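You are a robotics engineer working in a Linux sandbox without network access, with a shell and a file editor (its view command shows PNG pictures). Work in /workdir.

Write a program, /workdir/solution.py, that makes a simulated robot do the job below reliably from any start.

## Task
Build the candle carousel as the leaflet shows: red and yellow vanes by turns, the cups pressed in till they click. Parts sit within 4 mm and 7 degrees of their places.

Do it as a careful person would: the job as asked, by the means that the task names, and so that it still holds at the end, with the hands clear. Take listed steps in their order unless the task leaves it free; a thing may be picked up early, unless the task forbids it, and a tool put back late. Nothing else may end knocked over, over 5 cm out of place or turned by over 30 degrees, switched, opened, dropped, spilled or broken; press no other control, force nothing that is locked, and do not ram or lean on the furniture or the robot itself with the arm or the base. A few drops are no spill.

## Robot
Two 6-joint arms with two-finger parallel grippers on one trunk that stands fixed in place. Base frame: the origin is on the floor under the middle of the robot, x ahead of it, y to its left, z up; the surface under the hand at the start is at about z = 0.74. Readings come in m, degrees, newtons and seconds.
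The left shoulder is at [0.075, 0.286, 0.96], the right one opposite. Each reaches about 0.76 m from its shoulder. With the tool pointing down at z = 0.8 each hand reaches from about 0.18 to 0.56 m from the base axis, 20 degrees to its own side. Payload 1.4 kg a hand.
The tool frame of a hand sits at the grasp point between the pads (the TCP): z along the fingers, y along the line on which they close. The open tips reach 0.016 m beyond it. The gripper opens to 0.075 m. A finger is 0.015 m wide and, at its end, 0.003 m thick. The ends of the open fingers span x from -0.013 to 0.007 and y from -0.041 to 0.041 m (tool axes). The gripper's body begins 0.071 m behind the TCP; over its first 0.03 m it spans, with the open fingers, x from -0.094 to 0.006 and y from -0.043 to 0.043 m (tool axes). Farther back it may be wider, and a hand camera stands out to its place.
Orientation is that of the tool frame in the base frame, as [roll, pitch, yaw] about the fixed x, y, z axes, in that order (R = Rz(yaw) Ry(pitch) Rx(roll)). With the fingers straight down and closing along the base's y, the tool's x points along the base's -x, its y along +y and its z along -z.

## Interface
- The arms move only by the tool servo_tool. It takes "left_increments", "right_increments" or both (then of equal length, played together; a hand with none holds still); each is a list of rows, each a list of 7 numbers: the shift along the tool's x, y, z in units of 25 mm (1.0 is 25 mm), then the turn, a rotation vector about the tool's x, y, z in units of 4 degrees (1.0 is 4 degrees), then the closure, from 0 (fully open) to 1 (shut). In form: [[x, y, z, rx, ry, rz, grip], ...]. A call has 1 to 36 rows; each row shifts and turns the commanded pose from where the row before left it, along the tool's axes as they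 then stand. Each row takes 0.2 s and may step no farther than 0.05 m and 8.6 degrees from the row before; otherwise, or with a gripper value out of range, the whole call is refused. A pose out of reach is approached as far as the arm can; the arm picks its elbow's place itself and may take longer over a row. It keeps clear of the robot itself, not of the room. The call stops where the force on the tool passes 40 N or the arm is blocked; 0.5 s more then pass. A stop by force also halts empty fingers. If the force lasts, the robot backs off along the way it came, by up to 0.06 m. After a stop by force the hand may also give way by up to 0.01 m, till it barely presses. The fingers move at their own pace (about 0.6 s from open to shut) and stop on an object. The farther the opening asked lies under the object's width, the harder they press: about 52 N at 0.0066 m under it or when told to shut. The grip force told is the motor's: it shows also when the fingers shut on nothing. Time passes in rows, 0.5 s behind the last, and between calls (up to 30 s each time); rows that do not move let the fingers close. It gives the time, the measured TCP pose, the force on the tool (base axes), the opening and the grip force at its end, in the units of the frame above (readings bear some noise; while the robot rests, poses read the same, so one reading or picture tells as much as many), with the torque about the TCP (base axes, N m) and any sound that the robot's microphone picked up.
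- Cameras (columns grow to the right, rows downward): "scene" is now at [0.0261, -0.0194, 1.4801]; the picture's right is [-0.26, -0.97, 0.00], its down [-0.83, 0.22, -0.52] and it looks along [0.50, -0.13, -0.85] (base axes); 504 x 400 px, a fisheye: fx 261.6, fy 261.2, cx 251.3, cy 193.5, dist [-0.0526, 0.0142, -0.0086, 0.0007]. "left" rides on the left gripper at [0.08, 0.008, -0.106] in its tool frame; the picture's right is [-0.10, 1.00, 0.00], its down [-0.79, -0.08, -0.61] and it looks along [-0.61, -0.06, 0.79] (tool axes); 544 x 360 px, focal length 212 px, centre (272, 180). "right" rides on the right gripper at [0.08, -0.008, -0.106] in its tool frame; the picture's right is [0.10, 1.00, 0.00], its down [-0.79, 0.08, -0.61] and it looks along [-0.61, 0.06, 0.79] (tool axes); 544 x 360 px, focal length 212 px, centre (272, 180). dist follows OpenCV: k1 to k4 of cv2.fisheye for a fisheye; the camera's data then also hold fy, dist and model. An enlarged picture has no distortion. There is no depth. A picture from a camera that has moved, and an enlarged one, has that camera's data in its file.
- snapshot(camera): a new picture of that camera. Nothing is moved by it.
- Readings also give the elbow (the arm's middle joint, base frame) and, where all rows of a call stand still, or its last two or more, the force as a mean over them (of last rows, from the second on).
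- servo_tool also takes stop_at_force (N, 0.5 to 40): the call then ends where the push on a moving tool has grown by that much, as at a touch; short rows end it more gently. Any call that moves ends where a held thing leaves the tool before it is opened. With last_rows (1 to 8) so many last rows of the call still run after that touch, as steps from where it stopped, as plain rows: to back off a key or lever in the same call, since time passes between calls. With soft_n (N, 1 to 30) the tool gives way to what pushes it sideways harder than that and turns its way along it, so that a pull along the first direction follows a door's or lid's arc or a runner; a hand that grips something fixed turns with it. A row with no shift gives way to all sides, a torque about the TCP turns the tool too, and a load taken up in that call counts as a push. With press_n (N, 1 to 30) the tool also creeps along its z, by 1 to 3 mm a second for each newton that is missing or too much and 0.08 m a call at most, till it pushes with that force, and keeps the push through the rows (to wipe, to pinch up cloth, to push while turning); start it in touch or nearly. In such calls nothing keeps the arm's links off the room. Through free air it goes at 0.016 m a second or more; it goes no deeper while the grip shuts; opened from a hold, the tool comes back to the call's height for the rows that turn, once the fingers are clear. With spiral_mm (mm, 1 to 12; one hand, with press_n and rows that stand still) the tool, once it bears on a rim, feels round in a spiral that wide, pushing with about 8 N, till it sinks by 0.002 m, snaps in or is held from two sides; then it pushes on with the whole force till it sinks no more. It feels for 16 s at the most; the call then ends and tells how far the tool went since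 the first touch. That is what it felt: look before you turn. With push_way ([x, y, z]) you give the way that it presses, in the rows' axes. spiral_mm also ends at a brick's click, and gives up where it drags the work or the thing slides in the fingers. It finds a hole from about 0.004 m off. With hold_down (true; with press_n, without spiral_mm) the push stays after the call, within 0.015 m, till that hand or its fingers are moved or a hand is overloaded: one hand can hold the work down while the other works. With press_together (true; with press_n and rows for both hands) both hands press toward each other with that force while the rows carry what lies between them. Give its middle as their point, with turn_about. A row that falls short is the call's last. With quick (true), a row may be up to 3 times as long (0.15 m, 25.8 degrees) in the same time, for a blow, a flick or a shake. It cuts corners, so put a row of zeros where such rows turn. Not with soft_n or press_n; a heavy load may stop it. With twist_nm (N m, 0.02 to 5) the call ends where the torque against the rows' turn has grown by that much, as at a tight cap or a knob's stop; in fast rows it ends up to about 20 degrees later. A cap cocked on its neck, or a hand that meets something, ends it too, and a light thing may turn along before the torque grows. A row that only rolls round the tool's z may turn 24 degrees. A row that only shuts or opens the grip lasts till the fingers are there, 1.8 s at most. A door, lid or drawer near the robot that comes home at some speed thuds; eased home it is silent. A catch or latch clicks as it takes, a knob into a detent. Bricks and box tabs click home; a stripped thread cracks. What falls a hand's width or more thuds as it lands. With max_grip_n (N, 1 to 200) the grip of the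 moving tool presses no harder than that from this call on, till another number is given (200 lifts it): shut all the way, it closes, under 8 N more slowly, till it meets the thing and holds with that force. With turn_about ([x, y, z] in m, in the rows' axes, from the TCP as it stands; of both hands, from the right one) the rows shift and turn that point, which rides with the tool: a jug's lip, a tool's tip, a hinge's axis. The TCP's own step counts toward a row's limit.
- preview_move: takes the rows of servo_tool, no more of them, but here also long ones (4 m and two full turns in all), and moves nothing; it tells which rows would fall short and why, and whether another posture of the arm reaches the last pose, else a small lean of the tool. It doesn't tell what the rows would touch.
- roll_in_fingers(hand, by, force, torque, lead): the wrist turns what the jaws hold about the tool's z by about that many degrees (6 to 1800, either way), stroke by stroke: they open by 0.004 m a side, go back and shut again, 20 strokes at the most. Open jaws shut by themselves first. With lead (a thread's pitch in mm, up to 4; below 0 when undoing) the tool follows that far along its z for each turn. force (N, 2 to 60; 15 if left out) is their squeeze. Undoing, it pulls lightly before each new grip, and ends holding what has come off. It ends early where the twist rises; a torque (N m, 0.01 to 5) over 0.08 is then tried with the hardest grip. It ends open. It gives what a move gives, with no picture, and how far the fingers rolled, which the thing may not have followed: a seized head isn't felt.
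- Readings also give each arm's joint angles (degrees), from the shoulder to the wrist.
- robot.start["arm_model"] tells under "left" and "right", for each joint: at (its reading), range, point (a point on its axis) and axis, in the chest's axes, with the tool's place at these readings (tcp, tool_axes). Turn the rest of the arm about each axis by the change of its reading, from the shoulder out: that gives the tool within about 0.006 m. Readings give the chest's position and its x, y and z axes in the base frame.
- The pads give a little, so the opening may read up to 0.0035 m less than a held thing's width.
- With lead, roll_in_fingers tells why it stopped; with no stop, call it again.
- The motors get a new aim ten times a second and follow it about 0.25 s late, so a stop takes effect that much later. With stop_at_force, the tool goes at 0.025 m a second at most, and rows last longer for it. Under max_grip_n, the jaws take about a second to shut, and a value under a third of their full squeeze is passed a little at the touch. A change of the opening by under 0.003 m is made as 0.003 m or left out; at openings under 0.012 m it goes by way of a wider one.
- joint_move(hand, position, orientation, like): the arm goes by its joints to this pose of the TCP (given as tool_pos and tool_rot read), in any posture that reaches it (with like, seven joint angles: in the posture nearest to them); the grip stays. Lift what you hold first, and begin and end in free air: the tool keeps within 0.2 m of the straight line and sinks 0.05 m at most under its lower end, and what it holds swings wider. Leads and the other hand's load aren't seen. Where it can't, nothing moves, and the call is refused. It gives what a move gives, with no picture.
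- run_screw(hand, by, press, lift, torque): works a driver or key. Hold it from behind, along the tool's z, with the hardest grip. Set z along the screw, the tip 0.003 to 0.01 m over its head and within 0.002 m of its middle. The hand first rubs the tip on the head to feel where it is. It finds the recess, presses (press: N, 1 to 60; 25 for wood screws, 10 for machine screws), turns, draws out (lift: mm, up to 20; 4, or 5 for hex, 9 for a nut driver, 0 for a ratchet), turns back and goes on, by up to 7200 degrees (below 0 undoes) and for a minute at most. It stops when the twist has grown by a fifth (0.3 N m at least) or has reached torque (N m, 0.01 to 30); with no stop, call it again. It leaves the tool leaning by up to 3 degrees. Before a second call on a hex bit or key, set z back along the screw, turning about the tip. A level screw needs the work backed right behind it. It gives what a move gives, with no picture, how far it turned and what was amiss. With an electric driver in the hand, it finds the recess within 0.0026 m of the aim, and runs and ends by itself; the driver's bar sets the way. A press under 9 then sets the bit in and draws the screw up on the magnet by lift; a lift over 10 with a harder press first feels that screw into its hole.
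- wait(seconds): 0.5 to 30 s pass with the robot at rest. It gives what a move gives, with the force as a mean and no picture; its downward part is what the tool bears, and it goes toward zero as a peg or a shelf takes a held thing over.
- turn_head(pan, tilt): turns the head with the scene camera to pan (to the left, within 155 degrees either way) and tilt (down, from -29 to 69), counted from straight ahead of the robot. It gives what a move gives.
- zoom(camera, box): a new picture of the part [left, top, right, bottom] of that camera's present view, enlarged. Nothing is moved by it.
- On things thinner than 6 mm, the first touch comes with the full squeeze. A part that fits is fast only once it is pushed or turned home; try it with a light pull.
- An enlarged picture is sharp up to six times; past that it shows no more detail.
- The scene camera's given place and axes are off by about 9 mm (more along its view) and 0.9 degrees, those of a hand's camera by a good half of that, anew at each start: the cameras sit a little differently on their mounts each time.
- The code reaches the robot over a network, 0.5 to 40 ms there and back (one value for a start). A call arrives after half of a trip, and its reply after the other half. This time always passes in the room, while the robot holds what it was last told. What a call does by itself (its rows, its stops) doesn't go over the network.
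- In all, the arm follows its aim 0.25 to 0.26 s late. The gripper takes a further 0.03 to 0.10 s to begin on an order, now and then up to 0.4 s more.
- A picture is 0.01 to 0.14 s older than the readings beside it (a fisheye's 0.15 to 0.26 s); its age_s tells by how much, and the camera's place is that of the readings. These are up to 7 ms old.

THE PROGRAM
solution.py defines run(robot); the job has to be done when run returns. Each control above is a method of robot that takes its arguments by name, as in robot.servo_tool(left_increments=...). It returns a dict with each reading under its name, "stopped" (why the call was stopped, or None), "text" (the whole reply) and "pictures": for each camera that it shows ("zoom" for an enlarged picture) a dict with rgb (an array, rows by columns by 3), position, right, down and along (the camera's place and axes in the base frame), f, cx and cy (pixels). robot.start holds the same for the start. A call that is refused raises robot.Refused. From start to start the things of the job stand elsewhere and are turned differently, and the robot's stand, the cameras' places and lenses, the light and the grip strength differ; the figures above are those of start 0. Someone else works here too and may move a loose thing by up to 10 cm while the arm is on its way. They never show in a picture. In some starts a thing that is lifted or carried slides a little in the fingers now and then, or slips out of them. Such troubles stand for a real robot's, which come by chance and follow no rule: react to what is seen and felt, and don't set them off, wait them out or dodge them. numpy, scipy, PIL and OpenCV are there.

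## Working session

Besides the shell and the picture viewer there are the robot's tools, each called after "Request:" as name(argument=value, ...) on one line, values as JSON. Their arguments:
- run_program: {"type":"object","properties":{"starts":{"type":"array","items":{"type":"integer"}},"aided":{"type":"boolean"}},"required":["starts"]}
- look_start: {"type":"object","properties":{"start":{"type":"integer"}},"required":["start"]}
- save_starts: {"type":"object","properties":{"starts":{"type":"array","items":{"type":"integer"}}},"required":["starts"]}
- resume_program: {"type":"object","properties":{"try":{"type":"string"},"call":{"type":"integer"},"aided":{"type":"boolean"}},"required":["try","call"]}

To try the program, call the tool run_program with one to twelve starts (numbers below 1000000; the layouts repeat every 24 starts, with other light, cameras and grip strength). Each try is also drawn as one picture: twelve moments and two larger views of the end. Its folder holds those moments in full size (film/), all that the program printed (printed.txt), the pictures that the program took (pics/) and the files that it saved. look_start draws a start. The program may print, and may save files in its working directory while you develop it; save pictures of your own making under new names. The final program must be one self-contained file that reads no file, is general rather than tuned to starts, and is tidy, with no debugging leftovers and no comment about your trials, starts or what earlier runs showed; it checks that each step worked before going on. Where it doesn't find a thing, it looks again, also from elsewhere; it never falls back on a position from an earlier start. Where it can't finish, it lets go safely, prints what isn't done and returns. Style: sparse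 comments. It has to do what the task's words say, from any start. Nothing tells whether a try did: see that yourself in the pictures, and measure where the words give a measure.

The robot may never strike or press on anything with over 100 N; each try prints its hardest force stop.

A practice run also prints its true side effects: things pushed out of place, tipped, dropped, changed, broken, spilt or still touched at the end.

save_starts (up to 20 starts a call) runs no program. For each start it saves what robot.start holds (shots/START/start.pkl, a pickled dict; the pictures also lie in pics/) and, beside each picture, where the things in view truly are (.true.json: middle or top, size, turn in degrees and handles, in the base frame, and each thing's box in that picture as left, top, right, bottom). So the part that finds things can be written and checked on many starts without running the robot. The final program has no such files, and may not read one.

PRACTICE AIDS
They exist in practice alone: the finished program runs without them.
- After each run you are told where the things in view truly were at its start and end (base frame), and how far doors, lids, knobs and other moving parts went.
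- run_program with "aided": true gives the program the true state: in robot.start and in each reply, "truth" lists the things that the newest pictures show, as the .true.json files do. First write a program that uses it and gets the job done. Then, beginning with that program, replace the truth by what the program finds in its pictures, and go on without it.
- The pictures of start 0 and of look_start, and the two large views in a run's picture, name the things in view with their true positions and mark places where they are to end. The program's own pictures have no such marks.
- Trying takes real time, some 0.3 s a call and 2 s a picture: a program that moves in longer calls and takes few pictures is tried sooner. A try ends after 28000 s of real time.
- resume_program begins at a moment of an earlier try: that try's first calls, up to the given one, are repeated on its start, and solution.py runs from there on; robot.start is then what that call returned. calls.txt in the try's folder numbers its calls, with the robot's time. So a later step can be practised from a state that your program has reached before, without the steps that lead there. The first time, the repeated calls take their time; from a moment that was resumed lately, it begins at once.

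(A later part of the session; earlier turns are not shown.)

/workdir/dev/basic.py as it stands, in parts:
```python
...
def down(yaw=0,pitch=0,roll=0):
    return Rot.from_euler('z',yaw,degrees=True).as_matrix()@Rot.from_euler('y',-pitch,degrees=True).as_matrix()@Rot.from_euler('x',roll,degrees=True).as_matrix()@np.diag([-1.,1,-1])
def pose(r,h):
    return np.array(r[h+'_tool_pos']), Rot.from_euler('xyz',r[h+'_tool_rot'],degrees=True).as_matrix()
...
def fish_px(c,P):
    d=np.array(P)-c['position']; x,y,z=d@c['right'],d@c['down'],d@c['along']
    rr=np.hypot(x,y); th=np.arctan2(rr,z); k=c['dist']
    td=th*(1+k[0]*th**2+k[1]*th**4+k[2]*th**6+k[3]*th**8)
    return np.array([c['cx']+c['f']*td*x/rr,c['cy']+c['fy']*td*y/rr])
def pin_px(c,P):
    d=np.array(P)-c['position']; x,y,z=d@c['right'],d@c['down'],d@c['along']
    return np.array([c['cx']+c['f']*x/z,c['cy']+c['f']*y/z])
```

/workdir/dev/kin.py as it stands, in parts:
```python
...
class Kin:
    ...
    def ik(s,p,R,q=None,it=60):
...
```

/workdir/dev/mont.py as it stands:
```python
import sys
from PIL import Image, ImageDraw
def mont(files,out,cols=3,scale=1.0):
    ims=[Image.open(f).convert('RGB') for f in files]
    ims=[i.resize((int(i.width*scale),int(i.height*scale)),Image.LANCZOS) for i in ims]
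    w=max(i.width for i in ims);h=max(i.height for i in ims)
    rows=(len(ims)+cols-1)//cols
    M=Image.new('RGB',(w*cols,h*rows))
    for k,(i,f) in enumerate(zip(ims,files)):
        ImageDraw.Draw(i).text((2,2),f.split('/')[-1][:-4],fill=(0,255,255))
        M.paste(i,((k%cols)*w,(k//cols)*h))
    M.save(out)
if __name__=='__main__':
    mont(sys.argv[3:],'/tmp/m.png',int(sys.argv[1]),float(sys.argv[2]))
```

```bash
cd /workdir; cat >> dev/mont.py <<'EOF'
def montd(items,out='/tmp/m.png',cols=3,scale=1.0):
    ims=[Image.fromarray(a) for n,a in items]
    ims=[i.resize((int(i.width*scale),int(i.height*scale)),Image.LANCZOS) for i in ims]
    w=max(i.width for i in ims);h=max(i.height for i in ims)
    rows=(len(ims)+cols-1)//cols
    M=Image.new('RGB',(w*cols,h*rows))
    for k,(i,(n,a)) in enumerate(zip(ims,items)):
        ImageDraw.Draw(i).text((2,2),str(n),fill=(0,255,255))
        M.paste(i,((k%cols)*w,(k//cols)*h))
    M.save(out)
EOF
python3 - <<'EOF'
import sys,pickle; sys.path.insert(0,'dev')
from mont import *
it=[]
for s in (0,1,5,9):
    D,T=pickle.load(open(f'runs/006_start{s}/data.pkl','rb'))
    for n,c in D:
        if n!='scene' and ('tilt 3 ' not in n or (s==0)): it.append((n,c['rgb'])); print(n,c['f'])
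montd(it,cols=4,scale=0.8)
EOF
```

```text
red leaf vane tilt 42 yaw -168 1880.2
yellow leaf vane tilt 3 yaw 0 1880.2
red leaf vane tilt 3 yaw 0 1880.2
yellow leaf vane tilt 82 yaw 179 1880.2
red leaf vane tilt 42 yaw 23 1880.2
yellow leaf vane tilt 3 yaw 0 1880.2
red leaf vane tilt 12 yaw -39 1880.2
red leaf vane tilt 28 yaw -56 1880.2
yellow leaf vane tilt 53 yaw 47 1855.0
yellow leaf vane tilt 42 yaw 24 1880.2
red leaf vane tilt 53 yaw 65 1880.2
yellow leaf vane tilt 31 yaw -167 1880.2
```

View /tmp/m.png

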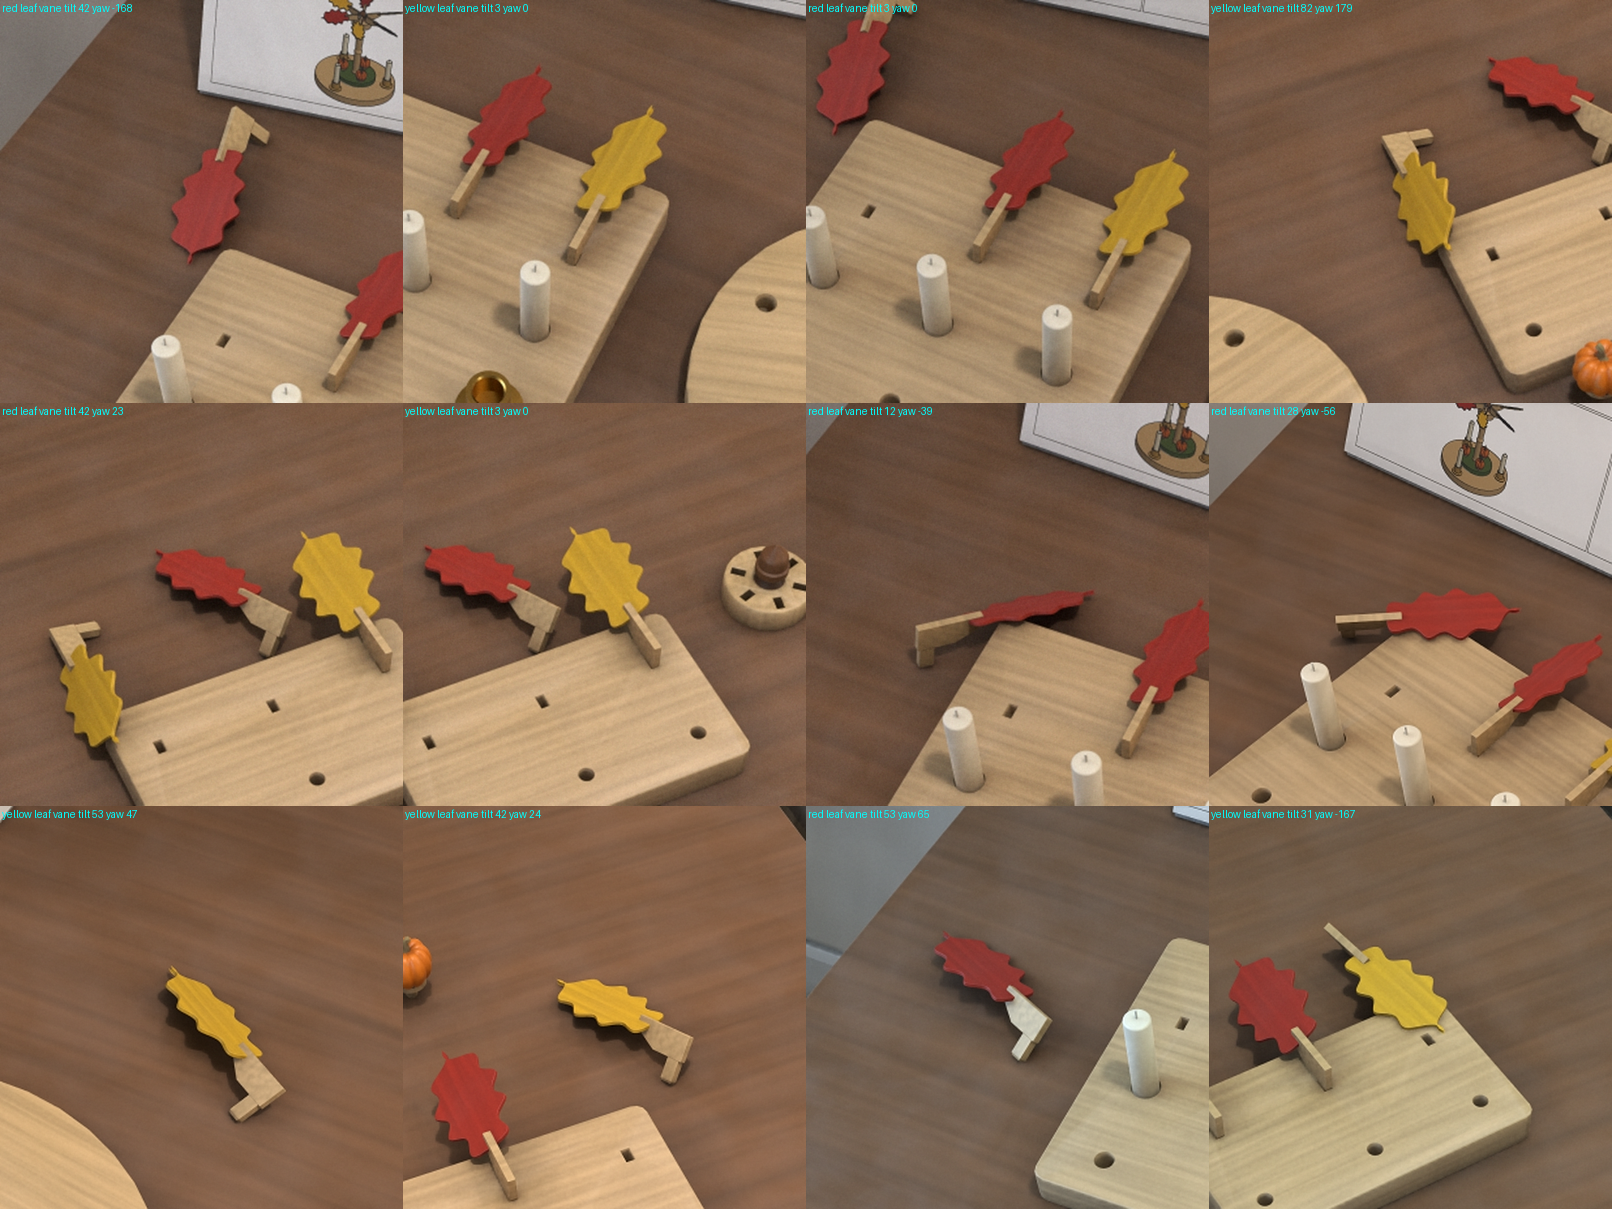

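```bash
cd /workdir; cat >> dev/basic.py <<'EOF'
class Rec:
    def __init__(s,robot):
        s.robot=robot; s.r=robot.start; s.D=[]; s.L=[]
        s.cmd={h:pose(s.r,h) for h in ('left','right')}; s.g={'left':0,'right':0}; s.truth={}
        s.note(s.r)
    def note(s,r):
        for t in r.get('truth') or []: s.truth[(t['name'],tuple(t['centre']))]=t
    def state(s): return {k:v for k,v in s.r.items() if k not in('pictures','text','truth','arm_model')}
    def raw(s,h,rw,**kw):
        s.r=s.robot.servo_tool(**{h+'_increments':rw},**kw); s.L.append((h,rw,kw,s.state(),s.r['text'])); return s.r
    def go(s,h,p,R,g=None,meas=False,step=0.04,**kw):
        if g is not None: s.g[h]=g
        p=np.array(p,float)
        a=pose(s.r,h) if meas else s.cmd[h]
        s.raw(h,rows(*a,p,R,s.g[h],step),**kw); s.cmd[h]=(p,R); return s.r
    def snap(s,cam,name=''):
        z=s.robot.snapshot(camera=cam); s.note(z); c=z['pictures'][cam]; s.D.append((name or cam,cam,c,s.state(),z.get('truth'))); return c
    def zoom(s,cam,b,name=''):
        z=s.robot.zoom(camera=cam,box=[float(x) for x in b]); c=z['pictures']['zoom']; s.D.append((name or cam,cam,c,s.state(),z.get('truth'))); return c
    def save(s):
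        pickle.dump(dict(D=s.D,L=s.L,T=list(s.truth.values()),model=s.robot.start.get('arm_model')),open('data.pkl','wb'))
EOF
cat dev/basic.py > solution.py; cat >> solution.py <<'EOF'
def run(robot):
    s=Rec(robot)
    s.go('left',[0.2,0.55,1.0],down(60,10))
    robot.turn_head(pan=-15, tilt=45)
    for nm,p,R,g in (('fw',[0.5,-0.2,1.1],down(0,90),0),('roll',[0.5,-0.2,1.1],down(0,90)@Rot.from_euler('z',90,degrees=True).as_matrix(),0),('rollc',[0.5,-0.2,1.1],down(0,90)@Rot.from_euler('z',90,degrees=True).as_matrix(),1)):
        s.go('right',p,R,g); s.raw('right',[[0,0,0,0,0,0,g]]*3)
        c=s.snap('scene'); u=fish_px(c,np.array(p)-R[:,2]*0.08)
        s.zoom('scene',[u[0]-85,u[1]-85,u[0]+85,u[1]+85],nm)
    s.go('right',[0.4,-0.1,1.0],down(30,45),0)
    s.go('left',[0.35,0.2,1.0],down(-60,45),0)
    s.snap('left'); s.snap('right')
    s.go('right',[0.4,-0.3,1.0],down(0,45),1); s.raw('right',[[0,0,0,0,0,0,1]]*3);s.snap('right')
    s.go('right',[0.45,-0.2,0.95],down(15,30),0)
    for ax in range(3):
        for sg in (1,-1,):
            for i in range(6):
                row=[0]*7; row[ax]=sg*0.04
                s.raw('right',[row])
    s.r=robot.wait(seconds=2); s.L.append(('right',[[0]*7],{},s.state(),s.r['text']))
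    s.save()
EOF
```

```text
(no output)
```

Request:
run_program(starts=[0])

```text
start 0: the program ran to its end; ended at 55 s after 59 calls; force stops 0; side effects: none; picture: runs/007_start0/film.png
truly, at the start (base frame, m): carousel base middle [0.453, 0.001, 0.789], turned -74.0 degrees; carousel turntable middle [0.32, -0.41, 0.836], turned 138.0 degrees; peg pumpkin middle [0.412, -0.248, 0.765], turned -86.0 degrees; slim candle middle [0.402, 0.355, 0.787], turned -90.0 degrees; peg pumpkin middle [0.326, -0.275, 0.765], turned -177.0 degrees; slim candle middle [0.402, 0.28, 0.787], turned -90.0 degrees; peg pumpkin middle [0.308, -0.197, 0.765], turned 26.0 degrees; slim candle middle [0.402, 0.205, 0.787], turned -90.0 degrees; fan hub middle [0.548, -0.479, 0.764], turned -73.0 degrees; red leaf vane middle [0.57, 0.422, 0.747], turned -168.0 degrees; yellow leaf vane middle [0.508, 0.205, 0.767], turned 0.0 degrees; red leaf vane middle [0.508, 0.28, 0.767], turned 0.0 degrees; yellow leaf vane middle [0.58, -0.21, 0.757], turned 179.0 degrees; red leaf vane middle [0.623, -0.311, 0.747], turned 23.0 degrees; yellow leaf vane middle [0.569, -0.375, 0.766], turned 0.0 degrees; candle cup middle [0.309, 0.453, 0.757], turned -99.0 degrees
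truly, at the end (base frame, m): carousel base middle [0.453, 0.001, 0.789], turned -74.0 degrees; carousel turntable middle [0.32, -0.41, 0.836], turned 138.0 degrees; peg pumpkin middle [0.412, -0.248, 0.765], turned -86.0 degrees; slim candle middle [0.402, 0.355, 0.787], turned -90.0 degrees; peg pumpkin middle [0.326, -0.275, 0.765], turned -177.0 degrees; slim candle middle [0.402, 0.28, 0.787], turned -90.0 degrees; peg pumpkin middle [0.308, -0.197, 0.765], turned 26.0 degrees; slim candle middle [0.402, 0.205, 0.787], turned -90.0 degrees; fan hub middle [0.548, -0.479, 0.764], turned -73.0 degrees; red leaf vane middle [0.57, 0.422, 0.747], turned -168.0 degrees; yellow leaf vane middle [0.508, 0.205, 0.767], turned 0.0 degrees; red leaf vane middle [0.508, 0.28, 0.767], turned 0.0 degrees; yellow leaf vane middle [0.58, -0.21, 0.757], turned 179.0 degrees; red leaf vane middle [0.623, -0.311, 0.747], turned 23.0 degrees; yellow leaf vane middle [0.569, -0.375, 0.766], turned 0.0 degrees; candle cup middle [0.309, 0.453, 0.757], turned -99.0 degrees
```

```bash
cd /workdir; python3 - <<'EOF'
import sys,pickle; sys.path.insert(0,'dev')
from mont import *; from basic import *
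np.set_printoptions(precision=1,suppress=True,linewidth=150)
d=pickle.load(open('runs/007_start0/data.pkl','rb'))
montd([(n,c['rgb']) for n,cam,c,st,tr in d['D'] if n!='scene'],cols=3)
L=d['L'][-38:]
p0,R0=pose(L[0][3],'right'); print(p0*1000,L[0][3]['right_tool_rot']); acc=np.zeros(3)
for h,rw,kw,st,tx in L[1:]:
    p,R=pose(st,'right'); acc+=np.array(rw[0][:3])*25
    print(acc,R0.T@(p-p0)*1000,np.degrees(Rot.from_matrix(R0.T@R).as_rotvec()),st['right_contact_force'],st['time_s'])
EOF
```

```text
[ 447.8 -201.3  952.4] [-179.7, 30.2, -165.2]
[1. 0. 0.] [0. 0. 0.] [0. 0. 0.] [-0.7, -0.3, -0.3] 27.1
[2. 0. 0.] [0. 0. 0.] [0. 0. 0.] [-1.4, -0.6, -0.6] 27.8
[3. 0. 0.] [-0.1 -0.1  0. ] [0. 0. 0.] [-0.5, -0.3, 0.0] 28.6
[4. 0. 0.] [-0.  -0.2  0.2] [-0.  -0.1  0. ] [-0.3, 0.4, 0.3] 29.3
[5. 0. 0.] [ 2.1 -0.1  1.5] [-0.1  0.2 -0.1] [0.6, 0.1, 0.1] 30.0
[6. 0. 0.] [ 4.3 -0.1  2.8] [ 0.   0.4 -0.1] [0.7, -0.9, 1.4] 30.8
[5. 0. 0.] [ 4.3 -0.   2.8] [ 0.   0.4 -0.1] [-0.1, -0.3, -0.1] 31.5
[4. 0. 0.] [ 4.3 -0.   2.8] [ 0.   0.4 -0.1] [0.3, 0.4, -0.1] 32.2
[3. 0. 0.] [ 4.1 -0.2  2.8] [ 0.   0.4 -0.1] [-0.6, 0.1, -0.8] 32.9
[2. 0. 0.] [ 1.7 -0.3  2.2] [ 0.   0.1 -0.1] [-2.1, -0.2, 0.3] 33.7
[1. 0. 0.] [ 0.8 -0.3  2.1] [ 0.  -0.  -0.1] [-1.8, -0.5, -0.4] 34.4
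[0. 0. 0.] [-0.3 -0.3  1.4] [ 0.  -0.  -0.1] [-1.9, -0.1, -0.4] 35.1
[0. 1. 0.] [-0.4  0.2  1.9] [ 0.  -0.  -0.1] [-1.4, -0.5, -0.1] 35.9
[0. 2. 0.] [-0.4  1.1  1.9] [-0.1 -0.  -0.3] [-0.4, 0.3, -0.5] 36.6
[0. 3. 0.] [-0.4  1.1  1.9] [-0.1 -0.  -0.3] [-0.4, -0.5, -0.2] 37.3
[0. 4. 0.] [-0.4  2.1  1.8] [-0.1 -0.  -0.3] [-0.8, -0.4, -1.0] 38.0
[0. 5. 0.] [-0.5  3.3  1.7] [-0.3 -0.  -0.4] [-1.2, -0.6, 0.4] 38.8
[0. 6. 0.] [-0.4  5.8  2.1] [-0.4 -0.  -0.4] [-0.6, -0.5, -0.5] 39.5
[0. 5. 0.] [-0.4  5.5  2.3] [-0.4  0.1 -0.4] [-0.3, 0.0, -0.8] 40.2
[0. 4. 0.] [-0.3  4.9  2.3] [-0.3 -0.  -0.3] [-0.5, -0.3, 1.1] 41.0
[0. 3. 0.] [-0.3  4.5  2.4] [-0.3 -0.  -0.3] [-1.7, -0.6, -0.3] 41.7
[0. 2. 0.] [-0.7  4.3  2.6] [-0.3 -0.  -0.3] [-1.3, 0.8, 0.0] 42.4
[0. 1. 0.] [-0.7  3.8  3. ] [-0.3  0.1 -0.3] [-1.8, 0.0, 0.0] 43.2
[0. 0. 0.] [-0.6  1.5  2.9] [-0.2  0.1 -0.3] [-0.7, 0.4, -0.1] 43.9
[0. 0. 1.] [-0.6  1.4  3. ] [-0.2  0.1 -0.3] [-0.1, -0.2, 0.3] 44.6
[0. 0. 2.] [0.1 1.5 4. ] [-0.1  0.3 -0.3] [-0.5, -0.1, 0.4] 45.4
[0. 0. 3.] [0.1 1.2 4. ] [-0.1  0.3 -0.3] [-0.2, 0.1, -0.3] 46.1
[0. 0. 4.] [0.3 0.9 5.8] [-0.1  0.4 -0.3] [-0.7, -0.5, -0.6] 46.8
[0. 0. 5.] [-0.   0.9  5.9] [-0.1  0.3 -0.3] [-0.9, 0.0, -0.4] 47.5
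[0. 0. 6.] [-0.4  0.9  6.4] [-0.1  0.2 -0.3] [-1.0, 0.1, -0.1] 48.3
[0. 0. 5.] [-0.5  1.   6.3] [-0.1  0.2 -0.3] [-1.0, 0.4, 0.7] 49.0
[0. 0. 4.] [-0.4  0.9  6.1] [-0.1  0.2 -0.3] [-0.4, -0.6, 0.3] 49.7
[0. 0. 3.] [-0.5  1.2  6.2] [-0.1  0.2 -0.3] [0.0, 0.2, -0.7] 50.5
[0. 0. 2.] [-0.3  0.7  6.1] [-0.1  0.2 -0.3] [0.0, -0.7, -1.1] 51.2
[0. 0. 1.] [0.3 1.2 5.8] [-0.1  0.4 -0.3] [0.0, 1.1, -0.1] 51.9
[0. 0. 0.] [0.9 0.9 5.6] [-0.   0.5 -0.3] [0.4, 0.8, -0.2] 52.6
[0. 0. 0.] [0.7 0.8 5.6] [-0.   0.5 -0.3] [0.7, 0.3, -0.3] 55.2
```

View /tmp/m.png

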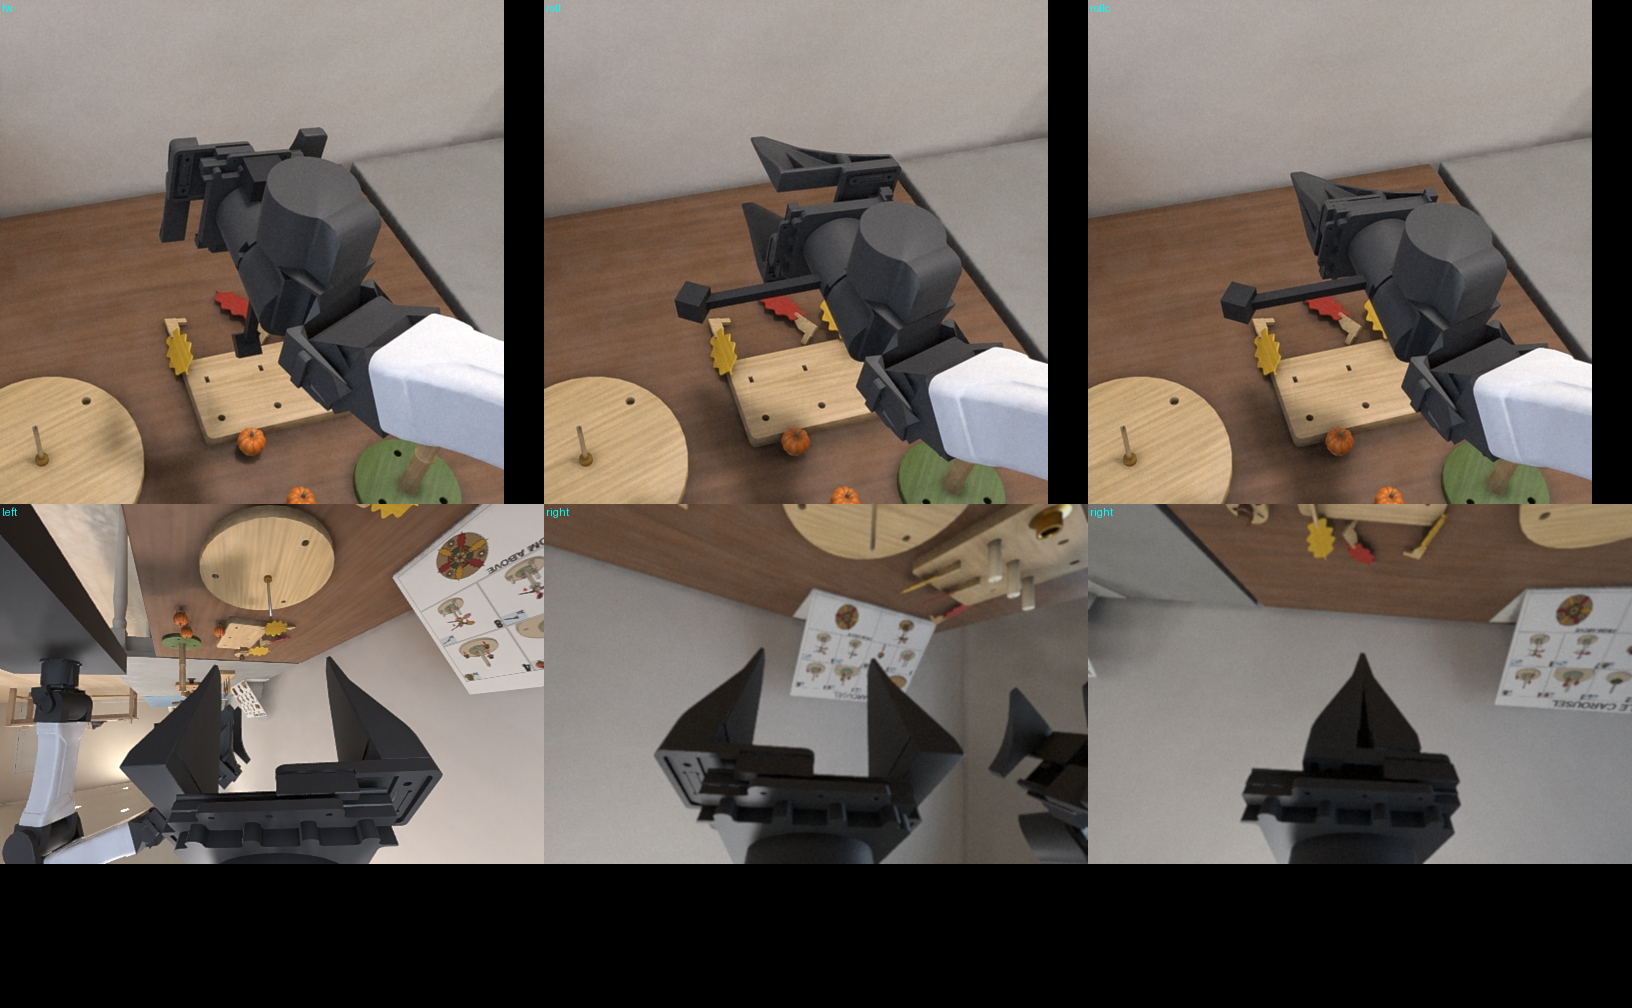

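```bash
cd /workdir; (cat dev/basic.py; sed -n '3,/^def down/p' dev/kin.py | head -n -1) > dev/hdr.py; cat dev/hdr.py > solution.py; cat >> solution.py <<'EOF'
def run(robot):
    s=Rec(robot); K={h:Kin(robot.start['arm_model'][h]) for h in ('left','right')}
    def view(h,name,P,size,views):
        P=np.array(P); sh=np.array([0.06,0.3 if h=='left' else -0.3])
        az0=np.degrees(np.arctan2(*(P[:2]-sh)[::-1]))
        first=True
        for dy,pitch,up in views:
            R=down(az0+dy,pitch)
            p=P+[0,0,up]+0.02*np.array([np.cos(np.radians(az0+dy)),np.sin(np.radians(az0+dy)),0])
            q,e=K[h].ik(p,R,[0,30,90,60,90,0])
            if e>1e-3: print('no',name,dy,pitch); continue
            if first:
                s.go(h,[*p[:2],0.97],down(az0,max(pitch,35))); first=False
            s.go(h,p,R); s.raw(h,[[0]*7]*2)
            c=s.snap(h,name+'_full'); u=pin_px(c,P); w=212*size/np.linalg.norm(P-c['position'])*0.5+14
            w=max(w,30); u[1]=max(u[1],w)
            s.zoom(h,[u[0]-w*1.5,u[1]-w,u[0]+w*1.5,u[1]+w],name)
        c=s.cmd[h]; s.go(h,[*c[0][:2],0.97],down(az0,35))
    s.go('left',[0.2,0.55,1.0],down(60,10))
    view('right','pump',[0.308,-0.197,0.765],0.05,[(0,0,0.05),(0,30,0.045),(0,38,0.04)])
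    view('right','base',[0.453,0.001,0.78],0.12,[(0,30,0.1),(30,30,0.09),(-20,40,0.08)])
    view('right','hub',[0.548,-0.479,0.764],0.06,[(0,15,0.07),(-30,30,0.05),(-50,40,0.04)])
    view('right','vane',[0.623,-0.311,0.747],0.1,[(0,15,0.08),(60,20,0.07),(-60,20,0.07),(30,30,0.07),(-30,30,0.07)])
    s.go('right',[0.2,-0.6,1.04],down(-60,20))
    view('left','cup',[0.309,0.453,0.757],0.04,[(0,0,0.05),(20,30,0.035),(30,38,0.035)])
    view('left','vaneh',[0.508,0.205,0.767],0.1,[(0,10,0.1),(50,20,0.08),(80,20,0.07),(-50,20,0.1)])
    view('left','candle',[0.402,0.355,0.787],0.07,[(0,30,0.07)])
    s.save()
EOF
```

```text
(no output)
```

Request:
run_program(starts=[0], aided=true)

```text
start 0: the program ran to its end; ended at 80 s after 92 calls; force stops 0; side effects: none; picture: runs/008_start0/film.png
truly, at the start (base frame, m): carousel base middle [0.453, 0.001, 0.789], turned -74.0 degrees; carousel turntable middle [0.32, -0.41, 0.836], turned 138.0 degrees; peg pumpkin middle [0.412, -0.248, 0.765], turned -86.0 degrees; slim candle middle [0.402, 0.355, 0.787], turned -90.0 degrees; peg pumpkin middle [0.326, -0.275, 0.765], turned -177.0 degrees; slim candle middle [0.402, 0.28, 0.787], turned -90.0 degrees; peg pumpkin middle [0.308, -0.197, 0.765], turned 26.0 degrees; slim candle middle [0.402, 0.205, 0.787], turned -90.0 degrees; fan hub middle [0.548, -0.479, 0.764], turned -73.0 degrees; red leaf vane middle [0.57, 0.422, 0.747], turned -168.0 degrees; yellow leaf vane middle [0.508, 0.205, 0.767], turned 0.0 degrees; red leaf vane middle [0.508, 0.28, 0.767], turned 0.0 degrees; yellow leaf vane middle [0.58, -0.21, 0.757], turned 179.0 degrees; red leaf vane middle [0.623, -0.311, 0.747], turned 23.0 degrees; yellow leaf vane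 middle [0.569, -0.375, 0.766], turned 0.0 degrees; candle cup middle [0.309, 0.453, 0.757], turned -99.0 degrees
truly, at the end (base frame, m): carousel base middle [0.453, 0.001, 0.789], turned -74.0 degrees; carousel turntable middle [0.32, -0.41, 0.836], turned 138.0 degrees; peg pumpkin middle [0.412, -0.248, 0.765], turned -86.0 degrees; slim candle middle [0.402, 0.355, 0.787], turned -90.0 degrees; peg pumpkin middle [0.326, -0.275, 0.765], turned -177.0 degrees; slim candle middle [0.402, 0.28, 0.787], turned -90.0 degrees; peg pumpkin middle [0.308, -0.197, 0.765], turned 26.0 degrees; slim candle middle [0.402, 0.205, 0.787], turned -90.0 degrees; fan hub middle [0.548, -0.479, 0.764], turned -73.0 degrees; red leaf vane middle [0.57, 0.422, 0.747], turned -168.0 degrees; yellow leaf vane middle [0.508, 0.205, 0.767], turned 0.0 degrees; red leaf vane middle [0.508, 0.28, 0.767], turned 0.0 degrees; yellow leaf vane middle [0.58, -0.21, 0.757], turned 179.0 degrees; red leaf vane middle [0.623, -0.311, 0.747], turned 23.0 degrees; yellow leaf vane middle [0.569, -0.375, 0.766], turned 0.0 degrees; candle cup middle [0.309, 0.453, 0.757], turned -99.0 degrees
no vane 0 15
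no vane 60 20
no vane -60 20
```

```bash
cd /workdir; python3 - <<'EOF'
import sys,pickle; sys.path.insert(0,'dev')
from mont import *; from basic import *
d=pickle.load(open('runs/008_start0/data.pkl','rb'))
it=[('%d %s f%.0f'%(i,n,c['f']),c['rgb'][::-1,::-1].copy()) for i,(n,cam,c,st,tr) in enumerate(d['D']) if 'full' not in n]
montd(it[:12],cols=3); montd(it[12:],'/tmp/m2.png',cols=3)
EOF
```

```text
(no output)
```

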